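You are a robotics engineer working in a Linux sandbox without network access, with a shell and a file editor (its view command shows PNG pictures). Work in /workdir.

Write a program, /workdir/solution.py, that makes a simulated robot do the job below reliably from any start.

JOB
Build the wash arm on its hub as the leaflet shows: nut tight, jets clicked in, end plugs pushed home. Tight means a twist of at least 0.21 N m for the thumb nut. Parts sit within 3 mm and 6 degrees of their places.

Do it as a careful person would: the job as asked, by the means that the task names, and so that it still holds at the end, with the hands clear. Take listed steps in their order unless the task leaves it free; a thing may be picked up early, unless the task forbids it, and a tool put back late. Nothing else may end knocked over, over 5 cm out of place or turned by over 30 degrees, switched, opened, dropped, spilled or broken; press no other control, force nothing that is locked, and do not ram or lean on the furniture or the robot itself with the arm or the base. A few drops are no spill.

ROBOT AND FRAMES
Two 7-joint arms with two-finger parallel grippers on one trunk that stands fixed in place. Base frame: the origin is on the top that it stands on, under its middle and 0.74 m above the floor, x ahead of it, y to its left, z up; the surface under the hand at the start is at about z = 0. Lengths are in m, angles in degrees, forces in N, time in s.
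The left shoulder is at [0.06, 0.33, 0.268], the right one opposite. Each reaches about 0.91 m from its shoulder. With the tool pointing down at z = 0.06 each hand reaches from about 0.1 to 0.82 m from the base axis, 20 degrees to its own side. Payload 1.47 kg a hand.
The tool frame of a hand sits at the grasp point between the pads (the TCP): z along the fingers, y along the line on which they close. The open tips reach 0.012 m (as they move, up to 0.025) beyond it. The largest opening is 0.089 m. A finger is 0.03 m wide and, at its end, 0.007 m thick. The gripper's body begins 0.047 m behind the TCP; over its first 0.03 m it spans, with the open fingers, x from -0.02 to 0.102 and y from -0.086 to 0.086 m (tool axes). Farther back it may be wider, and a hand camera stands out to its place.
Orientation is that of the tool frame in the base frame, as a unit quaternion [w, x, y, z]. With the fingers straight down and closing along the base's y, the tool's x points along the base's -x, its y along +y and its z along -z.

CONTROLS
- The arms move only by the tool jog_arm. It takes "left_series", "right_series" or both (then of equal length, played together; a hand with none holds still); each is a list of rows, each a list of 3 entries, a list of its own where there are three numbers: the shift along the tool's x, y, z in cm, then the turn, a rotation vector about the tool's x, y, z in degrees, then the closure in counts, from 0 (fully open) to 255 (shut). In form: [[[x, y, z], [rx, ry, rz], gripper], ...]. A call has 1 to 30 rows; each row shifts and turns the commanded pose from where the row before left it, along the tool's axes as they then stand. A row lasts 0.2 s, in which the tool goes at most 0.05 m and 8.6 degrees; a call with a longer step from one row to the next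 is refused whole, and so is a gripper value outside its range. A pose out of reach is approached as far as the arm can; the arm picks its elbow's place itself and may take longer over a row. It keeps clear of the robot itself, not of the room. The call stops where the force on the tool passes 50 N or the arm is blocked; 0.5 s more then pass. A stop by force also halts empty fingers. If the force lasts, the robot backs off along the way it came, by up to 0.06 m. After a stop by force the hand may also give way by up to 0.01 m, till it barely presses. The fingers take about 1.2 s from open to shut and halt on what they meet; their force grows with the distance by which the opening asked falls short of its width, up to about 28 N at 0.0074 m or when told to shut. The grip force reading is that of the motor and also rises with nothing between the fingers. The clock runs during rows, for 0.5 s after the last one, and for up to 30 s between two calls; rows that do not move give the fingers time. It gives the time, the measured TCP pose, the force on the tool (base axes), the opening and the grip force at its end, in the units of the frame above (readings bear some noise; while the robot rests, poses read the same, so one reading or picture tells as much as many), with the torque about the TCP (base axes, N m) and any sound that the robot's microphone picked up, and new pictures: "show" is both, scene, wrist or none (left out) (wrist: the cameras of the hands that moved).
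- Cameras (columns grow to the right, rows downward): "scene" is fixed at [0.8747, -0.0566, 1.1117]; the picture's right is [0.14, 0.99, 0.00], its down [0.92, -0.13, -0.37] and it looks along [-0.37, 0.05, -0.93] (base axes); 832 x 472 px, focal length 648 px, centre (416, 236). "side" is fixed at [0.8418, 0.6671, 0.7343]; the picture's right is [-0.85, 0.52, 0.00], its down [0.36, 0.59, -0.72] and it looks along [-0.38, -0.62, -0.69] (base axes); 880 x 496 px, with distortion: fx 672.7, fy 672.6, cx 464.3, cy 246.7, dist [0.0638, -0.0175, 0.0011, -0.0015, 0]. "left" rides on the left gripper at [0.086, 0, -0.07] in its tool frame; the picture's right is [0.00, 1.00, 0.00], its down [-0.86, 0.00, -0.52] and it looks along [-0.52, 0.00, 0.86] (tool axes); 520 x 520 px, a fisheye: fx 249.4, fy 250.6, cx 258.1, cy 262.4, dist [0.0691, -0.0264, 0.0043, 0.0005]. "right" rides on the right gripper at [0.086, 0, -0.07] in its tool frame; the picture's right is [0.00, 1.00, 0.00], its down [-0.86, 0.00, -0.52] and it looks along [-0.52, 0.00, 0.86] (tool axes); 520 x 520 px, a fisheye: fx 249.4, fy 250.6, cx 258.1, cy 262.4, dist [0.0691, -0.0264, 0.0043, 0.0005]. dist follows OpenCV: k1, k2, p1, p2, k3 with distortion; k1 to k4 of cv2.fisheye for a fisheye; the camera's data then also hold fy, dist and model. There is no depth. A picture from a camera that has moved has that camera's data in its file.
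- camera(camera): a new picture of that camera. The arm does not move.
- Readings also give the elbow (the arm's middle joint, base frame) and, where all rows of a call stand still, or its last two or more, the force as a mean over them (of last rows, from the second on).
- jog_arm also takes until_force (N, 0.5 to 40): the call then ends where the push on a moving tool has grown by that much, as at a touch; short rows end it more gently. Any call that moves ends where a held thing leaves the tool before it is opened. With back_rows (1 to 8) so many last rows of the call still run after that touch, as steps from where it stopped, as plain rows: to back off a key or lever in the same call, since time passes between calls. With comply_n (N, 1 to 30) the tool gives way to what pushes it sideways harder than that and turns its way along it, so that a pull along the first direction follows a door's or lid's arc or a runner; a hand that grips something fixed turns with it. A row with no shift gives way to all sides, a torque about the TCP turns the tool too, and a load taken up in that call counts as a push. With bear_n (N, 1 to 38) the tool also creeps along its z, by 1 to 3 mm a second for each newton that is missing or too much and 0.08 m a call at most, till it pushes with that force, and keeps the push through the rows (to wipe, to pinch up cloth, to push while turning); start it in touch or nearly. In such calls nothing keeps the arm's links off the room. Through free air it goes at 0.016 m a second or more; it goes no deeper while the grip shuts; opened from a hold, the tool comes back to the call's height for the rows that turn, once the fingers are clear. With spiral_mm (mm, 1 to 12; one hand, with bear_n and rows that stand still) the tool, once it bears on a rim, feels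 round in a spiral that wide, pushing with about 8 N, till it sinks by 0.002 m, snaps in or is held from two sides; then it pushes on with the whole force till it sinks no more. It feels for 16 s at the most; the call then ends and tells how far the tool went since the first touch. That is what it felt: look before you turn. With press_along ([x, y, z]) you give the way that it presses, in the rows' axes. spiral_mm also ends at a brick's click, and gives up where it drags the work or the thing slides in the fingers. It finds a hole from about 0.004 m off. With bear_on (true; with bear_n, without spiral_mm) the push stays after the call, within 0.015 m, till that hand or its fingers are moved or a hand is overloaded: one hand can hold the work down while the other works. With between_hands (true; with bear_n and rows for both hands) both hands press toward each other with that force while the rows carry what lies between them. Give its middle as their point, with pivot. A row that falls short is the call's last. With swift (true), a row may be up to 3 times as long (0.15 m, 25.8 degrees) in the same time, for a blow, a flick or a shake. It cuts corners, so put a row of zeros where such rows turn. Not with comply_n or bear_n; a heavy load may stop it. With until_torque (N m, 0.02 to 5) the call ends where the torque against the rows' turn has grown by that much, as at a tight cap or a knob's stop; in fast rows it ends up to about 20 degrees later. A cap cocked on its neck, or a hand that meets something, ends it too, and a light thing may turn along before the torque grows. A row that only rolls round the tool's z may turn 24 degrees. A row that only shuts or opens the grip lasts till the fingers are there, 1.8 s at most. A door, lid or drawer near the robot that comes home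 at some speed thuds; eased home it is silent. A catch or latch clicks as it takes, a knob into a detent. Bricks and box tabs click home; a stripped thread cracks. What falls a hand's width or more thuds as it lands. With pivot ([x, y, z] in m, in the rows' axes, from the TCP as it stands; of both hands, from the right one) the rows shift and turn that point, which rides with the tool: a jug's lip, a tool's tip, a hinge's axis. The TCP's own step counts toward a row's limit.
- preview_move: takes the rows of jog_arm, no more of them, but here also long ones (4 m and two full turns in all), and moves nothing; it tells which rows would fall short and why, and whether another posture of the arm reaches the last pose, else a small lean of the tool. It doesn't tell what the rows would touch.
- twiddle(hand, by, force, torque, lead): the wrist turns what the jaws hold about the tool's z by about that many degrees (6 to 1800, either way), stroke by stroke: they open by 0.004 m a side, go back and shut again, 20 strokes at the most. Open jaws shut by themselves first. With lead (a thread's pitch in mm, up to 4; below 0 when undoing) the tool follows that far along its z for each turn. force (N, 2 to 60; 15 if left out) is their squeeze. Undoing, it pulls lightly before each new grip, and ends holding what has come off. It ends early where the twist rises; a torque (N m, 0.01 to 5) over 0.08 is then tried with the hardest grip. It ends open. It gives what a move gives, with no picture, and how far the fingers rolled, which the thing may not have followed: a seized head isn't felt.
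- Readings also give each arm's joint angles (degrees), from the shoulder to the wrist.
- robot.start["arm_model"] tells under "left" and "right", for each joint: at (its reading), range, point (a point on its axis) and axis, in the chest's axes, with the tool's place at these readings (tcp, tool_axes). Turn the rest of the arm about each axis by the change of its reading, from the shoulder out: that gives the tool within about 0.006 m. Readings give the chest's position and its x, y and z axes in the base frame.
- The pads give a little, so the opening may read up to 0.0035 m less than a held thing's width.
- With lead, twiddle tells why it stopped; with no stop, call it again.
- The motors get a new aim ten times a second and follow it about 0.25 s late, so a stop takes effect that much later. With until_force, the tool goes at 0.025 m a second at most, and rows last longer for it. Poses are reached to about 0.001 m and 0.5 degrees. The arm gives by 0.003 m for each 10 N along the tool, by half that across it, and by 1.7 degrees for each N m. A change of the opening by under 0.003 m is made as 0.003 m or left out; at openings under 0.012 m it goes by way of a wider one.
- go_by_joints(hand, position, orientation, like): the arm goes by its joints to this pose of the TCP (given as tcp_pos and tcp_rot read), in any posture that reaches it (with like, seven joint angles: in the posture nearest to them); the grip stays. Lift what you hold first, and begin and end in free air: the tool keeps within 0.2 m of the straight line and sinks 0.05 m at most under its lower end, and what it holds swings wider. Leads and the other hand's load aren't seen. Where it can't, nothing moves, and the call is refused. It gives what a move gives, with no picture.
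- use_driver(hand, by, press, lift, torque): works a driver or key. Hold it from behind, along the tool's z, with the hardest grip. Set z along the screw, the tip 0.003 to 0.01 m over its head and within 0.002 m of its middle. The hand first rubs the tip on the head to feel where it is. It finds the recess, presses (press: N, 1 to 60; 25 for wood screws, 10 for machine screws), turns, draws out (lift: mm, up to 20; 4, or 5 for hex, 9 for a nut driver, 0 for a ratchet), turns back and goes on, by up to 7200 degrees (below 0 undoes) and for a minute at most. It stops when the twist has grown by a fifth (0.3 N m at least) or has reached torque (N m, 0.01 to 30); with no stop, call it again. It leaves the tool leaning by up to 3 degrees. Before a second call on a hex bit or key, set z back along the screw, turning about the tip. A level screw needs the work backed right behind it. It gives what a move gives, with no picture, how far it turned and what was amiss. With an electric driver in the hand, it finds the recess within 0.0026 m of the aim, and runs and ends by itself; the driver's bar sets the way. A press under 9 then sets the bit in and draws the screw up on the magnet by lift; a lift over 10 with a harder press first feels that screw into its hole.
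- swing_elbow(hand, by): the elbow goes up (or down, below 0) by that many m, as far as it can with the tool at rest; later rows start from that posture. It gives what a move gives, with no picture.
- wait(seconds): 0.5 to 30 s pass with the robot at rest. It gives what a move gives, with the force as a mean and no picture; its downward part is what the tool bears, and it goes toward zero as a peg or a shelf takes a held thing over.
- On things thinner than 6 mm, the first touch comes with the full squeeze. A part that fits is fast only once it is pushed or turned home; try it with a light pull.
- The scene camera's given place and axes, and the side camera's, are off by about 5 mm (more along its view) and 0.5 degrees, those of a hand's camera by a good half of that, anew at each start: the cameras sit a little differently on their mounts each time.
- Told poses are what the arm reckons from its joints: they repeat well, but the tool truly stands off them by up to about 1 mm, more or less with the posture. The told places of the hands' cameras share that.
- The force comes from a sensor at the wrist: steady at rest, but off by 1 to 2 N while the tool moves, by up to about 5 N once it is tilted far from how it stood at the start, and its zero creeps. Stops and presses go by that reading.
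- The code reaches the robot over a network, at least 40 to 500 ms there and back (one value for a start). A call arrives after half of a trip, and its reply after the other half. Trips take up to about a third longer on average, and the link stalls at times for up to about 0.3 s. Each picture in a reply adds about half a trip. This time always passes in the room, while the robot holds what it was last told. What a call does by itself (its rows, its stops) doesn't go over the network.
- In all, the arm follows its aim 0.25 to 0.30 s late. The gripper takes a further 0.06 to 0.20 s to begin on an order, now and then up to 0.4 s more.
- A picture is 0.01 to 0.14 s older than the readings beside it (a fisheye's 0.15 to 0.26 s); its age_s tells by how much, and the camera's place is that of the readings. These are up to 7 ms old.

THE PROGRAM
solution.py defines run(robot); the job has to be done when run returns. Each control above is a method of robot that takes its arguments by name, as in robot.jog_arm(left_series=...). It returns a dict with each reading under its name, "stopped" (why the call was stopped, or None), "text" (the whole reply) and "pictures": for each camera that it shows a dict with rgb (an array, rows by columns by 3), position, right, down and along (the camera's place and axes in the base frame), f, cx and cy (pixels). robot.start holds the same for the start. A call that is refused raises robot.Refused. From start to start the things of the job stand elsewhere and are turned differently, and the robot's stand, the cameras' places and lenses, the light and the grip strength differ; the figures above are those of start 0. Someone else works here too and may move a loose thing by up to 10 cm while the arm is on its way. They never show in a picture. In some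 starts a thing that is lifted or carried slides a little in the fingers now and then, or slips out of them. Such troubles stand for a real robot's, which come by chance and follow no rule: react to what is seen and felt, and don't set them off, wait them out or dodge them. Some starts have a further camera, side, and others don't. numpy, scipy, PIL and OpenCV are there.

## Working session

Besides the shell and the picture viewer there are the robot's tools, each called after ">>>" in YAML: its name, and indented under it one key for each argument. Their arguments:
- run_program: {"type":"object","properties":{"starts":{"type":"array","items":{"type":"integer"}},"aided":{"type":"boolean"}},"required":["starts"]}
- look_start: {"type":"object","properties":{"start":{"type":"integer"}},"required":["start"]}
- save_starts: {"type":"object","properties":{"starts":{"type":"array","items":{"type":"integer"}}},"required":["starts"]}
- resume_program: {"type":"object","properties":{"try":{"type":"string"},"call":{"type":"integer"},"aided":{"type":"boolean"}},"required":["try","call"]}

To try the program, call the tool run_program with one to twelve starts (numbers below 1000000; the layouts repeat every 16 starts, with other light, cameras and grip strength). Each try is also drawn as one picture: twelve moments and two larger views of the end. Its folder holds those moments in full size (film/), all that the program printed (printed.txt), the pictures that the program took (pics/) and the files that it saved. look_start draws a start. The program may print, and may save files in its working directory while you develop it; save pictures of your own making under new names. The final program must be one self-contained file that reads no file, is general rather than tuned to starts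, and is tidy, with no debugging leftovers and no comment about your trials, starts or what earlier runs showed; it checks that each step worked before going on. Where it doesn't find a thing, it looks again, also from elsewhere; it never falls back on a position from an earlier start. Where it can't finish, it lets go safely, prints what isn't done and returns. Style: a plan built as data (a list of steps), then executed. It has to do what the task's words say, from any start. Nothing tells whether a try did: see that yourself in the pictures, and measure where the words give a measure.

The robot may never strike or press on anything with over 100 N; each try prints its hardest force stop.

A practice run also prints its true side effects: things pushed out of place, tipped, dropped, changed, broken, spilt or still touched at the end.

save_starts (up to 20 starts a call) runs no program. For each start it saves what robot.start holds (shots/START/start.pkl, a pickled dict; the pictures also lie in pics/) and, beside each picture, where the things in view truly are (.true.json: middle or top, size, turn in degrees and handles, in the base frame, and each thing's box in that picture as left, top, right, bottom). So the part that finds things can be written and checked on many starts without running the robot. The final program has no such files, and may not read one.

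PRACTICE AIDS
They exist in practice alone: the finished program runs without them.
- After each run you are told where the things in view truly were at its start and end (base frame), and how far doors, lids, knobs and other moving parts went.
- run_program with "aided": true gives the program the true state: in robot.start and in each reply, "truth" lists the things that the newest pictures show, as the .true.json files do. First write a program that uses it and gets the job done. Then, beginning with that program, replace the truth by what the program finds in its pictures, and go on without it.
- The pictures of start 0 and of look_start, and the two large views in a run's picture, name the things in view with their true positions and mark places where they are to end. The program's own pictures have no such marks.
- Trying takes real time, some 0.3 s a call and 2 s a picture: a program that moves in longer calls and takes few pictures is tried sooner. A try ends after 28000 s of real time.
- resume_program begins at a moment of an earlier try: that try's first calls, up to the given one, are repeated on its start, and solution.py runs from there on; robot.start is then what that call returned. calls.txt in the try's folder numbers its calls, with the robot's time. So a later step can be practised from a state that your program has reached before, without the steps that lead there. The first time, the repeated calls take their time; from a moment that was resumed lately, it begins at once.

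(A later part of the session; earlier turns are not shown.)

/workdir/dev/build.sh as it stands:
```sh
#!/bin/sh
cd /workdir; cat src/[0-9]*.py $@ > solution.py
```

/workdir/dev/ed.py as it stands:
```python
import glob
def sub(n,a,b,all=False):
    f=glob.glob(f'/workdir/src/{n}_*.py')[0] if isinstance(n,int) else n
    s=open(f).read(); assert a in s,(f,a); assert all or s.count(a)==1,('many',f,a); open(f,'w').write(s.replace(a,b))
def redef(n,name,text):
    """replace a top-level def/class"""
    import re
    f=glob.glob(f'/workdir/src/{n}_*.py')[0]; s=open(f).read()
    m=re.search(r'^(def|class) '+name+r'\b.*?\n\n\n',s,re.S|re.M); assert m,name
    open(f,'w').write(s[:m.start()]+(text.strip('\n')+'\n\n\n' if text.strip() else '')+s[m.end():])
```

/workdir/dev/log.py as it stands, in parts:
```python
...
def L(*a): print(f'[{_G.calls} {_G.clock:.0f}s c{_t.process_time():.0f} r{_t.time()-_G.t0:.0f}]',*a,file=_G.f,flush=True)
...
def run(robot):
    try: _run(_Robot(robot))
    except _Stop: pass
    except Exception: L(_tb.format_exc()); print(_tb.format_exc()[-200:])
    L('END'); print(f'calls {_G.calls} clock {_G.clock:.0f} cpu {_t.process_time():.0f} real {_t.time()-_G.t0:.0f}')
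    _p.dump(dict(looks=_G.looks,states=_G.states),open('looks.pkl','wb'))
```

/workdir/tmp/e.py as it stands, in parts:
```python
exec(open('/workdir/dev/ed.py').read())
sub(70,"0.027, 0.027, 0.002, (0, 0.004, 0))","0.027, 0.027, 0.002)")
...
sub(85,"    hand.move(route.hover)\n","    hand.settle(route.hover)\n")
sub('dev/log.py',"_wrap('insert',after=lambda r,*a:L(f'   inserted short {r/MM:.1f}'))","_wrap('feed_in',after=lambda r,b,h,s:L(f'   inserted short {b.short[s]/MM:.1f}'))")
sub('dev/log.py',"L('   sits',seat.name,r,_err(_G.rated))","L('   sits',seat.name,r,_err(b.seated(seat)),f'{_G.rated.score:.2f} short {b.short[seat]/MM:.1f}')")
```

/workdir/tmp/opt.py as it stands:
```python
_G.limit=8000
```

```bash
cd /workdir; for i in $(seq 50); do [ -f /tmp/bash_jobs.1000/185af60f4bf6/rc ] && break; sleep 10; done; cat /tmp/bash_jobs.1000/185af60f4bf6/stdout; [ -f /tmp/bash_jobs.1000/185af60f4bf6/rc ] || cat tmp/o1.txt tmp/o2.txt
```

```text
lines 2283 longest 144
0  | arm t0 r1.0 r0.3 yaw40 | spa RG(t61)r5.3 t0 r0.3 r0.3 | blu l3.4 l2.3 | blu r4.4 r2.8 | blu RG(t90)rough w23 x-6l1.3 r3.4 r3.1 | plu l1.7 l1.3 hold r0.7 2 yaw40 | plu SW30 r2.7 r1.4 hold l0.4 2 yaw70 | push l1.3 117s
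2  | arm t0 r1.3 r0.4 yaw20 | spa t49 l1.8 l0.5 | blu l2.1 l2.0 | blu RG(t90)r3.0 l2.4 l2.2 | blu RG(t90)rough w22 x-6l1.9 l2.4 l2.4 | red RG(t90)l2.1 l2.2 l2.1 | red RG(t90)rough w23 x-10l2.1 l2.7 l2.3 | plu SW40 l2.3 l1.1 hold r0.6 2 yaw60 | plu SW-70 l1.3 l0.7 hold r2.3 3 yaw-10 <52s> SW-30 | push r2.7 153s
6  | arm t0 r0.9 r0.4 yaw20 | nut t39 l3.1 l0.4 | plu l4.3 l3.6 hold r0.5 3 yaw20 | plu SW-70 l3.3 l1.2 hold r0.5 2 yaw-50 <50s> | push r1.0 139s
14  | arm t0 r1.0 r0.4 yaw-40 | nut l1.6 l1.1 | blu RG(t90)l1.8 SW-30 l4.7 l3.3 | red RG(t90)rough w24 x-6l1.5 l4.3 l3.8 | plu r1.2 r0.6 hold l0.4 2 yaw-70 | plu l1.4 l0.5 hold r0.5 2 yaw-70 | push r1.0 101s
5  | arm t0 r0.9 r0.4 yaw-40 | blu RG(t90)r1.9 r3.2 r2.4 | blu RG(t90)l2.4 l3.5 l2.9 | red SW20 l3.0 l2.9 | red RG(t90)rough w24 x-6l2.2 r4.0 r3.7 | plu r2.3 r0.8 hold l1.6 3 yaw-20 | plu SW-50 l1.5 l0.5 hold r0.5 2 yaw-70 | push r0.6 99s
7  | arm t0 r1.2 r0.3 yaw-40 | spa RG(t54)rough w29 x-13l4.7 t0 l1.0 l0.1 <30s> | nut | blu RG(t90)rough w23 x-6l1.6 RG(t90)l2.8 SW10 r4.4 r3.5 <130s> | blu RG(t90)rough w24 x-6l2.8 r2.8 r2.6 <65s> | blu RG(t90)rough w21 x0l5.4 SW-10 l3.4 l2.7 <71s> | red RG(t90)rough w23 x-10l2.1 SW10 l3.3 l2.7 | plu r4.2 r2.4 hold l1.9 2 yaw-30 | plu SW-10 l2.4 l1.3 hold r0.4 3 yaw-40 | push r1.5 356s
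8  | arm t0 r0.8 r0.2 yaw0 | nut t36 r2.1 r0.4 <29s> | blu l5.5 l4.7 | blu RG(t90)rough w24 x-10l2.2 l4.1 l3.1 | blu RG(t90)rough w23 x-6l1.8 r3.0 r1.4 | blu RG(t90)rough w23 x-10l1.8 r2.2 r2.0 | red r2.2 r1.9 | red l3.9 l2.1 | plu SW-30 r1.7 r1.1 hold l1.0 3 yaw-30 | plu SW-20 l1.3 l0.5 hold r0.5 2 yaw-50 | push r0.6 110s
12  | rin t40 r1.3 r0.4 | arm t0 r0.7 r0.3 yaw-40 | spa t50 l2.6 l0.4 | blu l3.5 l2.5 | blu RG(t90)l0.6 l2.8 l2.7 | red RG(t90)rough w23 x-6l1.8 r3.2 r1.4 | red RG(t90)rough w24 x-6l1.6 RG(t90)l1.9 SW10 l4.3 l3.7 | plu r1.5 r1.0 hold l2.3 3 yaw-30 | plu SW-40 l1.4 l0.5 hold r0.5 2 yaw-70 | push r0.8 80s
```

```bash
cd /workdir && python3 - <<'E'
exec(open('dev/ed.py').read())
sub('dev/log.py',"L('END');","import resource; L('END rss',resource.getrusage(0).ru_maxrss//1024);")
E
dev/build.sh dev/log.py tmp/opt.py && cp -r src snap/028; free -m | head -2
```

```text
               total        used        free      shared  buff/cache   available
Mem:            3984         313        3714          13         162        3671
```

>>> run_program:
  starts: [80,81,83,84,87,89,92,93]
  aided: true

```text
start 80: the program ran to its end; ended at 1312 s after 548 calls; force stops 0; side effects: none; picture: runs/028_start80/film.png
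truly, at the start (base frame, m): wash arm hub middle [0.425, -0.094, 0.047], turned 121.0 degrees; bearing ring middle [0.461, 0.228, 0.023], turned -36.0 degrees; wash arm middle [0.529, -0.385, 0.025], turned 52.0 degrees; end plug middle [0.4, 0.195, 0.029], turned -90.0 degrees; end plug middle [0.4, 0.265, 0.029], turned 90.0 degrees; brass spacer middle [0.586, 0.138, 0.014], turned -51.0 degrees; blue jet middle [0.565, 0.23, 0.021], turned 90.0 degrees; blue jet middle [0.434, 0.133, 0.008], turned -117.0 degrees; red jet middle [0.565, 0.18, 0.021], turned 90.0 degrees; blue jet middle [0.568, 0.329, 0.008], turned 121.0 degrees; blue jet middle [0.611, 0.298, 0.008], turned -80.0 degrees; red jet middle [0.515, 0.18, 0.021], turned 90.0 degrees; thumb nut middle [0.46, 0.285, 0.027], turned 90.0 degrees; green drying board middle [0.48, 0.23, 0.013], turned 90.0 degrees; blue saucer middle [0.38, 0.5, 0.018], turned 90.0 degrees; wash arm leaflet middle [0.181, -0.032, 0.133], turned 96.0 degrees
truly, at the end (base frame, m): wash arm hub middle [0.423, -0.095, 0.047], turned 122.0 degrees; bearing ring middle [0.423, -0.095, 0.035], turned -32.0 degrees; wash arm middle [0.423, -0.095, 0.055], turned 66.0 degrees; end plug middle [0.356, -0.246, 0.055], turned -114.0 degrees; end plug middle [0.489, 0.056, 0.055], turned 66.0 degrees; brass spacer middle [0.422, -0.094, 0.076], turned -10.0 degrees; blue jet middle [0.403, -0.139, 0.069], turned 0.0 degrees; blue jet middle [0.458, -0.014, 0.069], turned 70.0 degrees; red jet middle [0.37, -0.214, 0.069], turned -42.0 degrees; blue jet middle [0.442, -0.051, 0.069], turned 114.0 degrees; blue jet middle [0.387, -0.177, 0.069], turned -36.0 degrees; red jet middle [0.475, 0.024, 0.069], turned 160.0 degrees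; thumb nut middle [0.423, -0.095, 0.088], turned -51.0 degrees
The wash arm is built.
calls 548 clock 1312 cpu 276 real 2087

start 81: the program ran to its end; ended at 1325 s after 583 calls; force stops 0; side effects: none; picture: runs/028_start81/film.png
truly, at the start (base frame, m): wash arm hub middle [0.515, -0.067, 0.047], turned 101.0 degrees; bearing ring middle [0.46, 0.175, 0.023], turned 90.0 degrees; wash arm middle [0.558, -0.404, 0.026], turned -87.0 degrees; end plug middle [0.4, 0.195, 0.029], turned -90.0 degrees; end plug middle [0.4, 0.265, 0.029], turned 90.0 degrees; brass spacer middle [0.488, 0.225, 0.022], turned 6.0 degrees; blue jet middle [0.565, 0.23, 0.021], turned 90.0 degrees; blue jet middle [0.611, 0.201, 0.008], turned 116.0 degrees; red jet middle [0.552, 0.132, 0.008], turned 59.0 degrees; blue jet middle [0.61, 0.296, 0.008], turned -128.0 degrees; blue jet middle [0.565, 0.28, 0.021], turned 90.0 degrees; red jet middle [0.515, 0.18, 0.021], turned 90.0 degrees; thumb nut middle [0.46, 0.285, 0.027], turned 90.0 degrees; green drying board middle [0.48, 0.23, 0.013], turned 90.0 degrees; blue saucer middle [0.38, 0.5, 0.018], turned 90.0 degrees; glass holder middle [0.26, 0.497, 0.035], turned 90.0 degrees
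truly, at the end (base frame, m): wash arm hub middle [0.513, -0.071, 0.047], turned 98.0 degrees; bearing ring middle [0.513, -0.071, 0.035], turned 83.0 degrees; wash arm middle [0.513, -0.07, 0.055], turned -35.0 degrees; end plug middle [0.377, 0.024, 0.055], turned 145.0 degrees; end plug middle [0.648, -0.165, 0.055], turned -35.0 degrees; brass spacer middle [0.513, -0.071, 0.076], turned -6.0 degrees; blue jet middle [0.552, -0.098, 0.069], turned 58.0 degrees; blue jet middle [0.44, -0.019, 0.069], turned -85.0 degrees; red jet middle [0.406, 0.004, 0.069], turned -112.0 degrees; blue jet middle [0.586, -0.121, 0.069], turned 21.0 degrees; blue jet middle [0.473, -0.043, 0.069], turned 56.0 degrees; red jet middle [0.619, -0.145, 0.069], turned -67.0 degrees; thumb nut middle [0.513, -0.071, 0.088], turned 73.0 degrees
The wash arm is built.
calls 583 clock 1325 cpu 253 real 2083

start 83: the program ran to its end; ended at 1733 s after 671 calls; force stops 0; side effects: none; picture: runs/028_start83/film.png
truly, at the start (base frame, m): wash arm hub middle [0.442, -0.501, 0.047], turned 78.0 degrees; bearing ring middle [0.416, -0.3, 0.023], turned -156.0 degrees; wash arm middle [0.485, -0.86, 0.025], turned 80.0 degrees; end plug middle [0.35, -0.255, 0.029], turned -90.0 degrees; end plug middle [0.35, -0.185, 0.029], turned 90.0 degrees; brass spacer middle [0.471, -0.312, 0.015], turned -76.0 degrees; blue jet middle [0.515, -0.22, 0.021], turned 90.0 degrees; blue jet middle [0.465, -0.22, 0.021], turned 90.0 degrees; red jet middle [0.557, -0.294, 0.011], turned -77.0 degrees; blue jet middle [0.559, -0.15, 0.008], turned 66.0 degrees; blue jet middle [0.515, -0.17, 0.021], turned 90.0 degrees; red jet middle [0.528, -0.319, 0.008], turned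 -76.0 degrees; thumb nut middle [0.37, -0.122, 0.013], turned 73.0 degrees; blue saucer middle [0.33, 0.05, 0.018], turned 90.0 degrees; green drying board middle [0.43, -0.22, 0.013], turned 90.0 degrees; glass holder middle [0.21, 0.047, 0.035], turned 90.0 degrees
truly, at the end (base frame, m): wash arm hub middle [0.442, -0.501, 0.047], turned 78.0 degrees; bearing ring middle [0.442, -0.501, 0.035], turned -159.0 degrees; wash arm middle [0.442, -0.501, 0.055], turned -91.0 degrees; end plug middle [0.446, -0.336, 0.055], turned 89.0 degrees; end plug middle [0.438, -0.666, 0.055], turned -91.0 degrees; brass spacer middle [0.442, -0.501, 0.076], turned -112.0 degrees; blue jet middle [0.441, -0.549, 0.069], turned 131.0 degrees; blue jet middle [0.443, -0.453, 0.069], turned 178.0 degrees; red jet middle [0.439, -0.631, 0.069], turned -133.0 degrees; blue jet middle [0.444, -0.412, 0.069], turned -19.0 degrees; blue jet middle [0.44, -0.59, 0.069], turned 125.0 degrees; red jet middle [0.445, -0.371, 0.069], turned 162.0 degrees; thumb nut middle [0.442, -0.501, 0.088], turned 6.0 degrees
Could not fit the wash arm: no hand can get there.
Could not fit the inner jet on the second side: the blue jet slipped out of the fingers.
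The wash arm is built.
calls 671 clock 1733 cpu 429 real 2649

start 84: the program ran to its end; ended at 1452 s after 554 calls; force stops 0; side effects: none; picture: runs/028_start84/film.png
truly, at the start (base frame, m): wash arm hub middle [0.535, 0.021, 0.047], turned 169.0 degrees; bearing ring middle [0.46, 0.275, 0.023], turned 90.0 degrees; wash arm middle [0.498, -0.267, 0.026], turned 149.0 degrees; end plug middle [0.4, 0.295, 0.029], turned -90.0 degrees; end plug middle [0.4, 0.365, 0.029], turned 90.0 degrees; brass spacer middle [0.46, 0.33, 0.022], turned 90.0 degrees; blue jet middle [0.565, 0.33, 0.021], turned 90.0 degrees; blue jet middle [0.515, 0.33, 0.021], turned 90.0 degrees; red jet middle [0.565, 0.28, 0.021], turned 90.0 degrees; blue jet middle [0.515, 0.38, 0.021], turned 90.0 degrees; blue jet middle [0.526, 0.424, 0.008], turned -179.0 degrees; red jet middle [0.535, 0.227, 0.008], turned 50.0 degrees; thumb nut middle [0.46, 0.385, 0.027], turned 90.0 degrees; blue saucer middle [0.38, 0.6, 0.018], turned 90.0 degrees; wash arm leaflet middle [0.183, -0.044, 0.133], turned 90.0 degrees; glass holder middle [0.26, 0.597, 0.035], turned 90.0 degrees
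truly, at the end (base frame, m): wash arm hub middle [0.535, 0.021, 0.047], turned 168.0 degrees; bearing ring middle [0.535, 0.021, 0.035], turned 84.0 degrees; wash arm middle [0.535, 0.021, 0.055], turned 125.0 degrees; end plug middle [0.63, -0.114, 0.055], turned -55.0 degrees; end plug middle [0.44, 0.156, 0.055], turned 125.0 degrees; brass spacer middle [0.535, 0.021, 0.076], turned 89.0 degrees; blue jet middle [0.563, -0.018, 0.069], turned 35.0 degrees; blue jet middle [0.508, 0.06, 0.069], turned 33.0 degrees; red jet middle [0.61, -0.085, 0.069], turned 50.0 degrees; blue jet middle [0.586, -0.052, 0.069], turned -102.0 degrees; blue jet middle [0.484, 0.094, 0.069], turned 3.0 degrees; red jet middle [0.461, 0.128, 0.069], turned 62.0 degrees; thumb nut middle [0.535, 0.021, 0.088], turned 75.0 degrees
The wash arm is built.
calls 554 clock 1452 cpu 231 real 2213

start 87: the program ran to its end; ended at 1804 s after 663 calls; force stops 0; side effects: none; picture: runs/028_start87/film.png
truly, at the start (base frame, m): wash arm hub middle [0.462, 0.073, 0.047], turned -141.0 degrees; bearing ring middle [0.46, 0.275, 0.023], turned 90.0 degrees; wash arm middle [0.406, -0.283, 0.026], turned 116.0 degrees; end plug middle [0.4, 0.295, 0.029], turned -90.0 degrees; end plug middle [0.4, 0.365, 0.029], turned 90.0 degrees; brass spacer middle [0.603, 0.359, 0.014], turned 141.0 degrees; blue jet middle [0.511, 0.229, 0.008], turned 143.0 degrees; blue jet middle [0.515, 0.33, 0.021], turned 90.0 degrees; red jet middle [0.563, 0.236, 0.008], turned -4.0 degrees; blue jet middle [0.368, 0.427, 0.008], turned 73.0 degrees; blue jet middle [0.612, 0.425, 0.008], turned 6.0 degrees; red jet middle [0.515, 0.28, 0.021], turned 90.0 degrees; thumb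 nut middle [0.481, 0.458, 0.009], turned -131.0 degrees; green drying board middle [0.48, 0.33, 0.013], turned 90.0 degrees; yellow drying board middle [0.476, -0.269, 0.008], turned 99.0 degrees
truly, at the end (base frame, m): wash arm hub middle [0.459, 0.074, 0.047], turned -139.0 degrees; bearing ring middle [0.459, 0.074, 0.035], turned 87.0 degrees; wash arm middle [0.46, 0.074, 0.055], turned -124.0 degrees; end plug middle [0.368, -0.064, 0.055], turned -124.0 degrees; end plug middle [0.551, 0.211, 0.055], turned 56.0 degrees; brass spacer middle [0.459, 0.073, 0.076], turned 159.0 degrees; blue jet middle [0.509, 0.148, 0.069], turned 134.0 degrees; blue jet middle [0.486, 0.114, 0.069], turned 146.0 degrees; red jet middle [0.387, -0.035, 0.069], turned -39.0 degrees; blue jet middle [0.41, 0.0, 0.069], turned -21.0 degrees; blue jet middle [0.433, 0.034, 0.069], turned -170.0 degrees; red jet middle [0.532, 0.182, 0.069], turned 149.0 degrees; thumb nut middle [0.459, 0.074, 0.088], turned -102.0 degrees
The wash arm is built.
calls 663 clock 1804 cpu 381 real 2640

start 89: the program ran to its end; ended at 1390 s after 593 calls; force stops 0; side effects: none; picture: runs/028_start89/film.png
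truly, at the start (base frame, m): wash arm hub middle [0.496, -0.073, 0.047], turned -5.0 degrees; bearing ring middle [0.46, 0.175, 0.023], turned 90.0 degrees; wash arm middle [0.438, -0.367, 0.026], turned -33.0 degrees; end plug middle [0.4, 0.195, 0.029], turned -90.0 degrees; end plug middle [0.4, 0.265, 0.029], turned 90.0 degrees; brass spacer middle [0.46, 0.23, 0.022], turned 90.0 degrees; blue jet middle [0.565, 0.23, 0.021], turned 90.0 degrees; blue jet middle [0.445, 0.328, 0.008], turned 0.0 degrees; red jet middle [0.565, 0.18, 0.021], turned 90.0 degrees; blue jet middle [0.515, 0.28, 0.021], turned 90.0 degrees; blue jet middle [0.36, 0.32, 0.008], turned 103.0 degrees; red jet middle [0.515, 0.18, 0.021], turned 90.0 degrees; thumb nut middle [0.491, 0.333, 0.015], turned -162.0 degrees; green drying board middle [0.48, 0.23, 0.013], turned 90.0 degrees; blue saucer middle [0.38, 0.5, 0.018], turned 90.0 degrees; glass holder middle [0.26, 0.497, 0.035], turned 90.0 degrees
truly, at the end (base frame, m): wash arm hub middle [0.495, -0.076, 0.047], turned -8.0 degrees; bearing ring middle [0.495, -0.076, 0.035], turned 86.0 degrees; wash arm middle [0.495, -0.076, 0.055], turned -32.0 degrees; end plug middle [0.635, -0.163, 0.055], turned -32.0 degrees; end plug middle [0.355, 0.011, 0.055], turned 148.0 degrees; brass spacer middle [0.495, -0.076, 0.076], turned 88.0 degrees; blue jet middle [0.535, -0.101, 0.069], turned 61.0 degrees; blue jet middle [0.57, -0.123, 0.069], turned 55.0 degrees; red jet middle [0.384, -0.007, 0.069], turned 57.0 degrees; blue jet middle [0.454, -0.05, 0.069], turned 57.0 degrees; blue jet middle [0.419, -0.029, 0.069], turned -99.0 degrees; red jet middle [0.605, -0.145, 0.069], turned 56.0 degrees; thumb nut middle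 [0.495, -0.076, 0.088], turned 19.0 degrees
Could not fit the brass spacer: the spacer slipped out of the fingers.
The wash arm is built.
calls 593 clock 1390 cpu 284 real 2183

start 92: the program ran to its end; ended at 1525 s after 631 calls; force stops 0; side effects: none; picture: runs/028_start92/film.png
truly, at the start (base frame, m): wash arm hub middle [0.432, -0.05, 0.047], turned -136.0 degrees; bearing ring middle [0.462, 0.133, 0.014], turned 71.0 degrees; wash arm middle [0.536, -0.403, 0.026], turned -78.0 degrees; end plug middle [0.4, 0.195, 0.029], turned -90.0 degrees; end plug middle [0.4, 0.265, 0.029], turned 90.0 degrees; brass spacer middle [0.402, 0.324, 0.013], turned 12.0 degrees; blue jet middle [0.589, 0.327, 0.008], turned 36.0 degrees; blue jet middle [0.515, 0.23, 0.021], turned 90.0 degrees; red jet middle [0.607, 0.179, 0.008], turned 6.0 degrees; blue jet middle [0.488, 0.333, 0.008], turned -77.0 degrees; blue jet middle [0.565, 0.28, 0.021], turned 90.0 degrees; red jet middle [0.53, 0.132, 0.008], turned 165.0 degrees; thumb nut middle [0.46, 0.285, 0.027], turned 90.0 degrees; wash arm leaflet middle [0.187, 0.015, 0.133], turned 92.0 degrees; green drying board middle [0.48, 0.23, 0.013], turned 90.0 degrees; blue saucer middle [0.38, 0.5, 0.018], turned 90.0 degrees
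truly, at the end (base frame, m): wash arm hub middle [0.376, -0.114, 0.047], turned -134.0 degrees; bearing ring middle [0.376, -0.114, 0.035], turned 71.0 degrees; wash arm middle [0.376, -0.114, 0.055], turned -86.0 degrees; end plug middle [0.387, -0.278, 0.055], turned -86.0 degrees; end plug middle [0.366, 0.051, 0.055], turned 94.0 degrees; brass spacer middle [0.376, -0.114, 0.076], turned -127.0 degrees; blue jet middle [0.371, -0.025, 0.069], turned 35.0 degrees; blue jet middle [0.373, -0.066, 0.069], turned 17.0 degrees; red jet middle [0.368, 0.016, 0.069], turned -16.0 degrees; blue jet middle [0.382, -0.202, 0.069], turned -164.0 degrees; blue jet middle [0.379, -0.161, 0.069], turned 3.0 degrees; red jet middle [0.385, -0.243, 0.069], turned -172.0 degrees; thumb nut middle [0.376, -0.114, 0.088], turned 18.0 degrees
Could not fit the middle jet on the second side: no hand can get there.
Could not fit the middle jet on the second side: no hand can get there.
The wash arm is built.
calls 631 clock 1524 cpu 375 real 2325

start 93: the program ran to its end; ended at 1452 s after 563 calls; force stops 0; side effects: none; picture: runs/028_start93/film.png
truly, at the start (base frame, m): wash arm hub middle [0.419, -0.58, 0.047], turned -123.0 degrees; bearing ring middle [0.525, -0.227, 0.023], turned 176.0 degrees; wash arm middle [0.418, -0.865, 0.025], turned 36.0 degrees; end plug middle [0.35, -0.255, 0.029], turned -90.0 degrees; end plug middle [0.35, -0.185, 0.029], turned 90.0 degrees; brass spacer middle [0.41, -0.22, 0.022], turned 90.0 degrees; blue jet middle [0.506, -0.316, 0.008], turned -148.0 degrees; blue jet middle [0.368, -0.319, 0.008], turned 159.0 degrees; red jet middle [0.515, -0.27, 0.021], turned 90.0 degrees; blue jet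 middle [0.465, -0.17, 0.021], turned 90.0 degrees; blue jet middle [0.515, -0.17, 0.021], turned 90.0 degrees; red jet middle [0.465, -0.27, 0.021], turned 90.0 degrees; thumb nut middle [0.41, -0.165, 0.027], turned 90.0 degrees; blue saucer middle [0.33, 0.05, 0.018], turned 90.0 degrees; glass holder middle [0.21, 0.047, 0.035], turned 90.0 degrees; white serving board middle [0.235, 0.05, 0.005], turned 90.0 degrees
truly, at the end (base frame, m): wash arm hub middle [0.417, -0.58, 0.047], turned -124.0 degrees; bearing ring middle [0.417, -0.58, 0.035], turned 178.0 degrees; wash arm middle [0.417, -0.58, 0.055], turned 103.0 degrees; end plug middle [0.454, -0.74, 0.055], turned -77.0 degrees; end plug middle [0.38, -0.419, 0.055], turned 103.0 degrees; brass spacer middle [0.417, -0.581, 0.076], turned 87.0 degrees; blue jet middle [0.397, -0.493, 0.069], turned 142.0 degrees; blue jet middle [0.437, -0.666, 0.069], turned -14.0 degrees; red jet middle [0.446, -0.706, 0.069], turned 160.0 degrees; blue jet middle [0.406, -0.533, 0.069], turned -164.0 degrees; blue jet middle [0.427, -0.626, 0.069], turned -169.0 degrees; red jet middle [0.388, -0.453, 0.069], turned 92.0 degrees; thumb nut middle [0.417, -0.58, 0.088], turned -52.0 degrees
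The wash arm is built.
calls 563 clock 1452 cpu 333 real 2305
```

```bash
cd /workdir; ls; ls runs | tail -20
```

```text
dev
pics
runs
shots
snap
solution.py
src
start0
tmp
16:50 planner dry run OK on all tested layouts (fixed slant sign); Group/work() rotor fit; insert(); Lost
run 018 (8 starts, 55 min): stack+jets+click OK in 0,1,4; TODO plugs, go_by_joints refusals, upper arm blocked (1,7), 'no hand can get there' loops
## ctx5 began 17:46 Dec 31
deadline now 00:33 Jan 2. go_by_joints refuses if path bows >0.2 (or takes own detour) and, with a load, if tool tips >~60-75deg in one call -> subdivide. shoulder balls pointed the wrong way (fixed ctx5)
jet probe depth: miss = .5+.02r, hit = +7mm. single-view attitudes unreliable
## ctx6 began 19:04 Dec 31
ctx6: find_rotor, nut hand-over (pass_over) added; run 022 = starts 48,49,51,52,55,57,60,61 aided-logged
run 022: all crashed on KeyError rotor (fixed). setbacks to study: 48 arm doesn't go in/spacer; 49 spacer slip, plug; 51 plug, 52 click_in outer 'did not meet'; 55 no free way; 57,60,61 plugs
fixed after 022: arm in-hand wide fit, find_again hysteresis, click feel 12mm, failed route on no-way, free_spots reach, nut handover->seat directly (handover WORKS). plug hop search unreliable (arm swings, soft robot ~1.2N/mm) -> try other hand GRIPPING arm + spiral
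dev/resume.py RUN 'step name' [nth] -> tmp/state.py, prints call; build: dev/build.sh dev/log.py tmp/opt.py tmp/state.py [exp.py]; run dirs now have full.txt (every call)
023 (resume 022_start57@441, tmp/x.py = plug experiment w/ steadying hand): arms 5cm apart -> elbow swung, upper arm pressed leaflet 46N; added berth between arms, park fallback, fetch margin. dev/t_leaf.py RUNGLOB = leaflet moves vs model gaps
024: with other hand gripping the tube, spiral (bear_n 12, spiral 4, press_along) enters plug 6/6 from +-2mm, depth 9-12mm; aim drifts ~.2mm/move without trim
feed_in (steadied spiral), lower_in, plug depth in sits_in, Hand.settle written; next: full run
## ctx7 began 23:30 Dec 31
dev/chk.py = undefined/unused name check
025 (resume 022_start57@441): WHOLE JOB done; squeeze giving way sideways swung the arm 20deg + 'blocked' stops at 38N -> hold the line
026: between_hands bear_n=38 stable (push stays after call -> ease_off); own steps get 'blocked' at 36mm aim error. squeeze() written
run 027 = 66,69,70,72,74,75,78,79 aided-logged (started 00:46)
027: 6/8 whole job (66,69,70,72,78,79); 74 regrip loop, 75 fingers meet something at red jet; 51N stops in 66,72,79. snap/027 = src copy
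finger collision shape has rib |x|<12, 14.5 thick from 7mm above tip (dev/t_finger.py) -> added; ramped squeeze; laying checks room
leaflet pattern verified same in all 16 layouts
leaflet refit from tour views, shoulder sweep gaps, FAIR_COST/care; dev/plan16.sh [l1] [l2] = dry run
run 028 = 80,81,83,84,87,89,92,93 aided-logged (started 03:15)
023_start57
024_start57
025_start57
026_start57
027_start66
027_start69
027_start70
027_start72
027_start74
027_start75
027_start78
027_start79
028_start80
028_start81
028_start83
028_start84
028_start87
028_start89
028_start92
028_start93
```

```bash
cd /workdir; grep -h END runs/028_*/log.txt; grep -i leant runs/028*/full.txt | head -30; wc -l src/*.py; cat dev/lg.sh; cat dev/build.sh
```

```text
[548 1312s c276 r2087] END rss 215
[583 1325s c253 r2083] END rss 215
[671 1733s c429 r2649] END rss 215
[554 1452s c231 r2213] END rss 215
[663 1804s c381 r2640] END rss 215
[593 1390s c284 r2183] END rss 251
[631 1524s c375 r2325] END rss 215
[563 1452s c333 r2305] END rss 215
   123 src/10_geometry.py
   179 src/20_shapes.py
   187 src/30_camera.py
   240 src/40_finding.py
    87 src/50_kinematics.py
   201 src/60_hand.py
    98 src/70_bench.py
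   435 src/75_planning.py
   347 src/80_looking.py
   321 src/85_skills.py
    65 src/90_plan.py
  2283 total
#!/bin/sh
# lg.sh RUN_startS [grep pattern]  -> compact log
sed -E 's/^\[([0-9]+) ([0-9]+)s c[0-9]+ r[0-9]+\]/\1/; s/ +/ /g; s/\[ /[/g; s/ \]/]/g; s/ < carry_out.*//; s/\* jog_arm stopped in row.*changed by as.*/*touch/' /workdir/runs/$1/log.txt | grep -E "${2:-.}" | cut -c1-170
#!/bin/sh
cd /workdir; cat src/[0-9]*.py $@ > solution.py
```

```bash
cd /workdir; export OMP_NUM_THREADS=1 OPENBLAS_NUM_THREADS=1; dev/build.sh; cp solution.py snap/solution_028_plain.py; cat dev/t_leaf.py | head -40; python3 dev/t_leaf.py '028_*' 2>&1 | tail -30; cat runs/028_start92/printed.txt | tail -20
```

```text
exec(open('/workdir/dev/data.py').read())
import re
for d in sorted(sum((glob.glob('/workdir/runs/'+g) for g in sys.argv[1:]),[])):
    D=pickle.load(open(d+'/looks.pkl','rb'))['looks']; s=int(d.split('start')[1])%16
    K={h:Linkage(start(s),h) for h in('left','right')}
    leaf=[Thing(*t) for l in D for t in l['state']['things'] if t[0]=='leaflet'][0]
    T=[(l['call'],t['centre'][:2],t['yaw']) for l in D for t in l['truth'] if 'leaflet' in t['name']]
    ch=[T[0]]+[b for a,b in zip(T,T[1:]) if a[1:]!=b[1:]]
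    G=[]
    for m in re.finditer(r'\[(\d+) .*route (\w+) .*q\[(.*)\]',open(d+'/log.txt').read()):
        q=np.radians([list(map(float,m[3].split()))]); k=K[m[2]]
        g=(leaf.distance(np.concatenate([k.shoulder_balls(q),k.balls(q)[:,:1]],1))[0]-.06)/MM
        G.append((round(g.min()),int(g.argmin()),int(m[1]),m[2][0],m[3].split()[:3]))
    print(d[-11:],np.round(leaf.place,3),f'{heading(leaf.pose[:3,0]):.0f}',ch[:5]); print('    ',*[f'{g[0]}/b{g[1]}@{g[2]}{g[3]}({",".join(g[4])})' for g in sorted(G)[:4]])
028_start80 [ 0.2  -0.03  0.14] 6 [(10, [0.181, -0.032], 96.0)]
     26/b0@514r(-3,-27,-8) 27/b0@47r(-2,12,-14) 32/b2@77l(40,53,-1) 33/b0@483r(3,-26,-11)
028_start81 [ 0.22 -0.02  0.14] 4 [(10, [0.203, -0.02], 95.0)]
     27/b1@252r(-6,35,0) 29/b1@355r(-6,31,-1) 32/b1@203l(7,48,0) 41/b1@47r(-2,20,1)
028_start83 [ 0.12 -0.66  0.14] -13 [(39, [0.097, -0.661], 77.0)]
     42/b3@414r(-72,47,4) 43/b3@319r(-69,48,4) 53/b3@291r(-58,50,1) 79/b3@80r(-51,36,-2)
028_start84 [ 0.2  -0.04  0.14] 0 [(9, [0.183, -0.044], 90.0)]
     38/b1@459r(34,32,-30) 38/b1@469r(34,32,-30) 42/b1@324l(-3,48,3) 44/b0@202l(-17,-5,-4)
028_start87 [0.18 0.02 0.14] -1 [(2, [0.159, 0.016], 89.0)]
     9/b0@527l(11,-29,-32) 15/b0@193l(16,-33,-17) 15/b0@262l(16,-10,-42) 15/b0@310l(16,-10,-42)
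028_start89 [0.2  0.   0.14] 3 [(11, [0.175, -0.002], 93.0)]
     8/b0@272l(-4,-26,-7) 15/b0@520l(4,-8,-5) 22/b0@217l(11,1,0) 24/b2@497r(26,44,-31)
028_start92 [0.21 0.02 0.14] 2 [(7, [0.187, 0.015], 92.0)]
     18/b0@563l(4,-8,-5) 21/b0@21l(7,-2,-4) 24/b0@94l(9,-20,7) 24/b0@348r(-27,42,2)
028_start93 [ 0.13 -0.63  0.14] 10 [(39, [0.105, -0.634], 99.0)]
     54/b4@261r(-74,61,2) 103/b0@48r(-62,31,1) 105/b0@252r(34,38,-70) 107/b0@434r(31,-5,2)
Could not fit the middle jet on the second side: no hand can get there.
Could not fit the middle jet on the second side: no hand can get there.
The wash arm is built.
calls 631 clock 1524 cpu 375 real 2325
```

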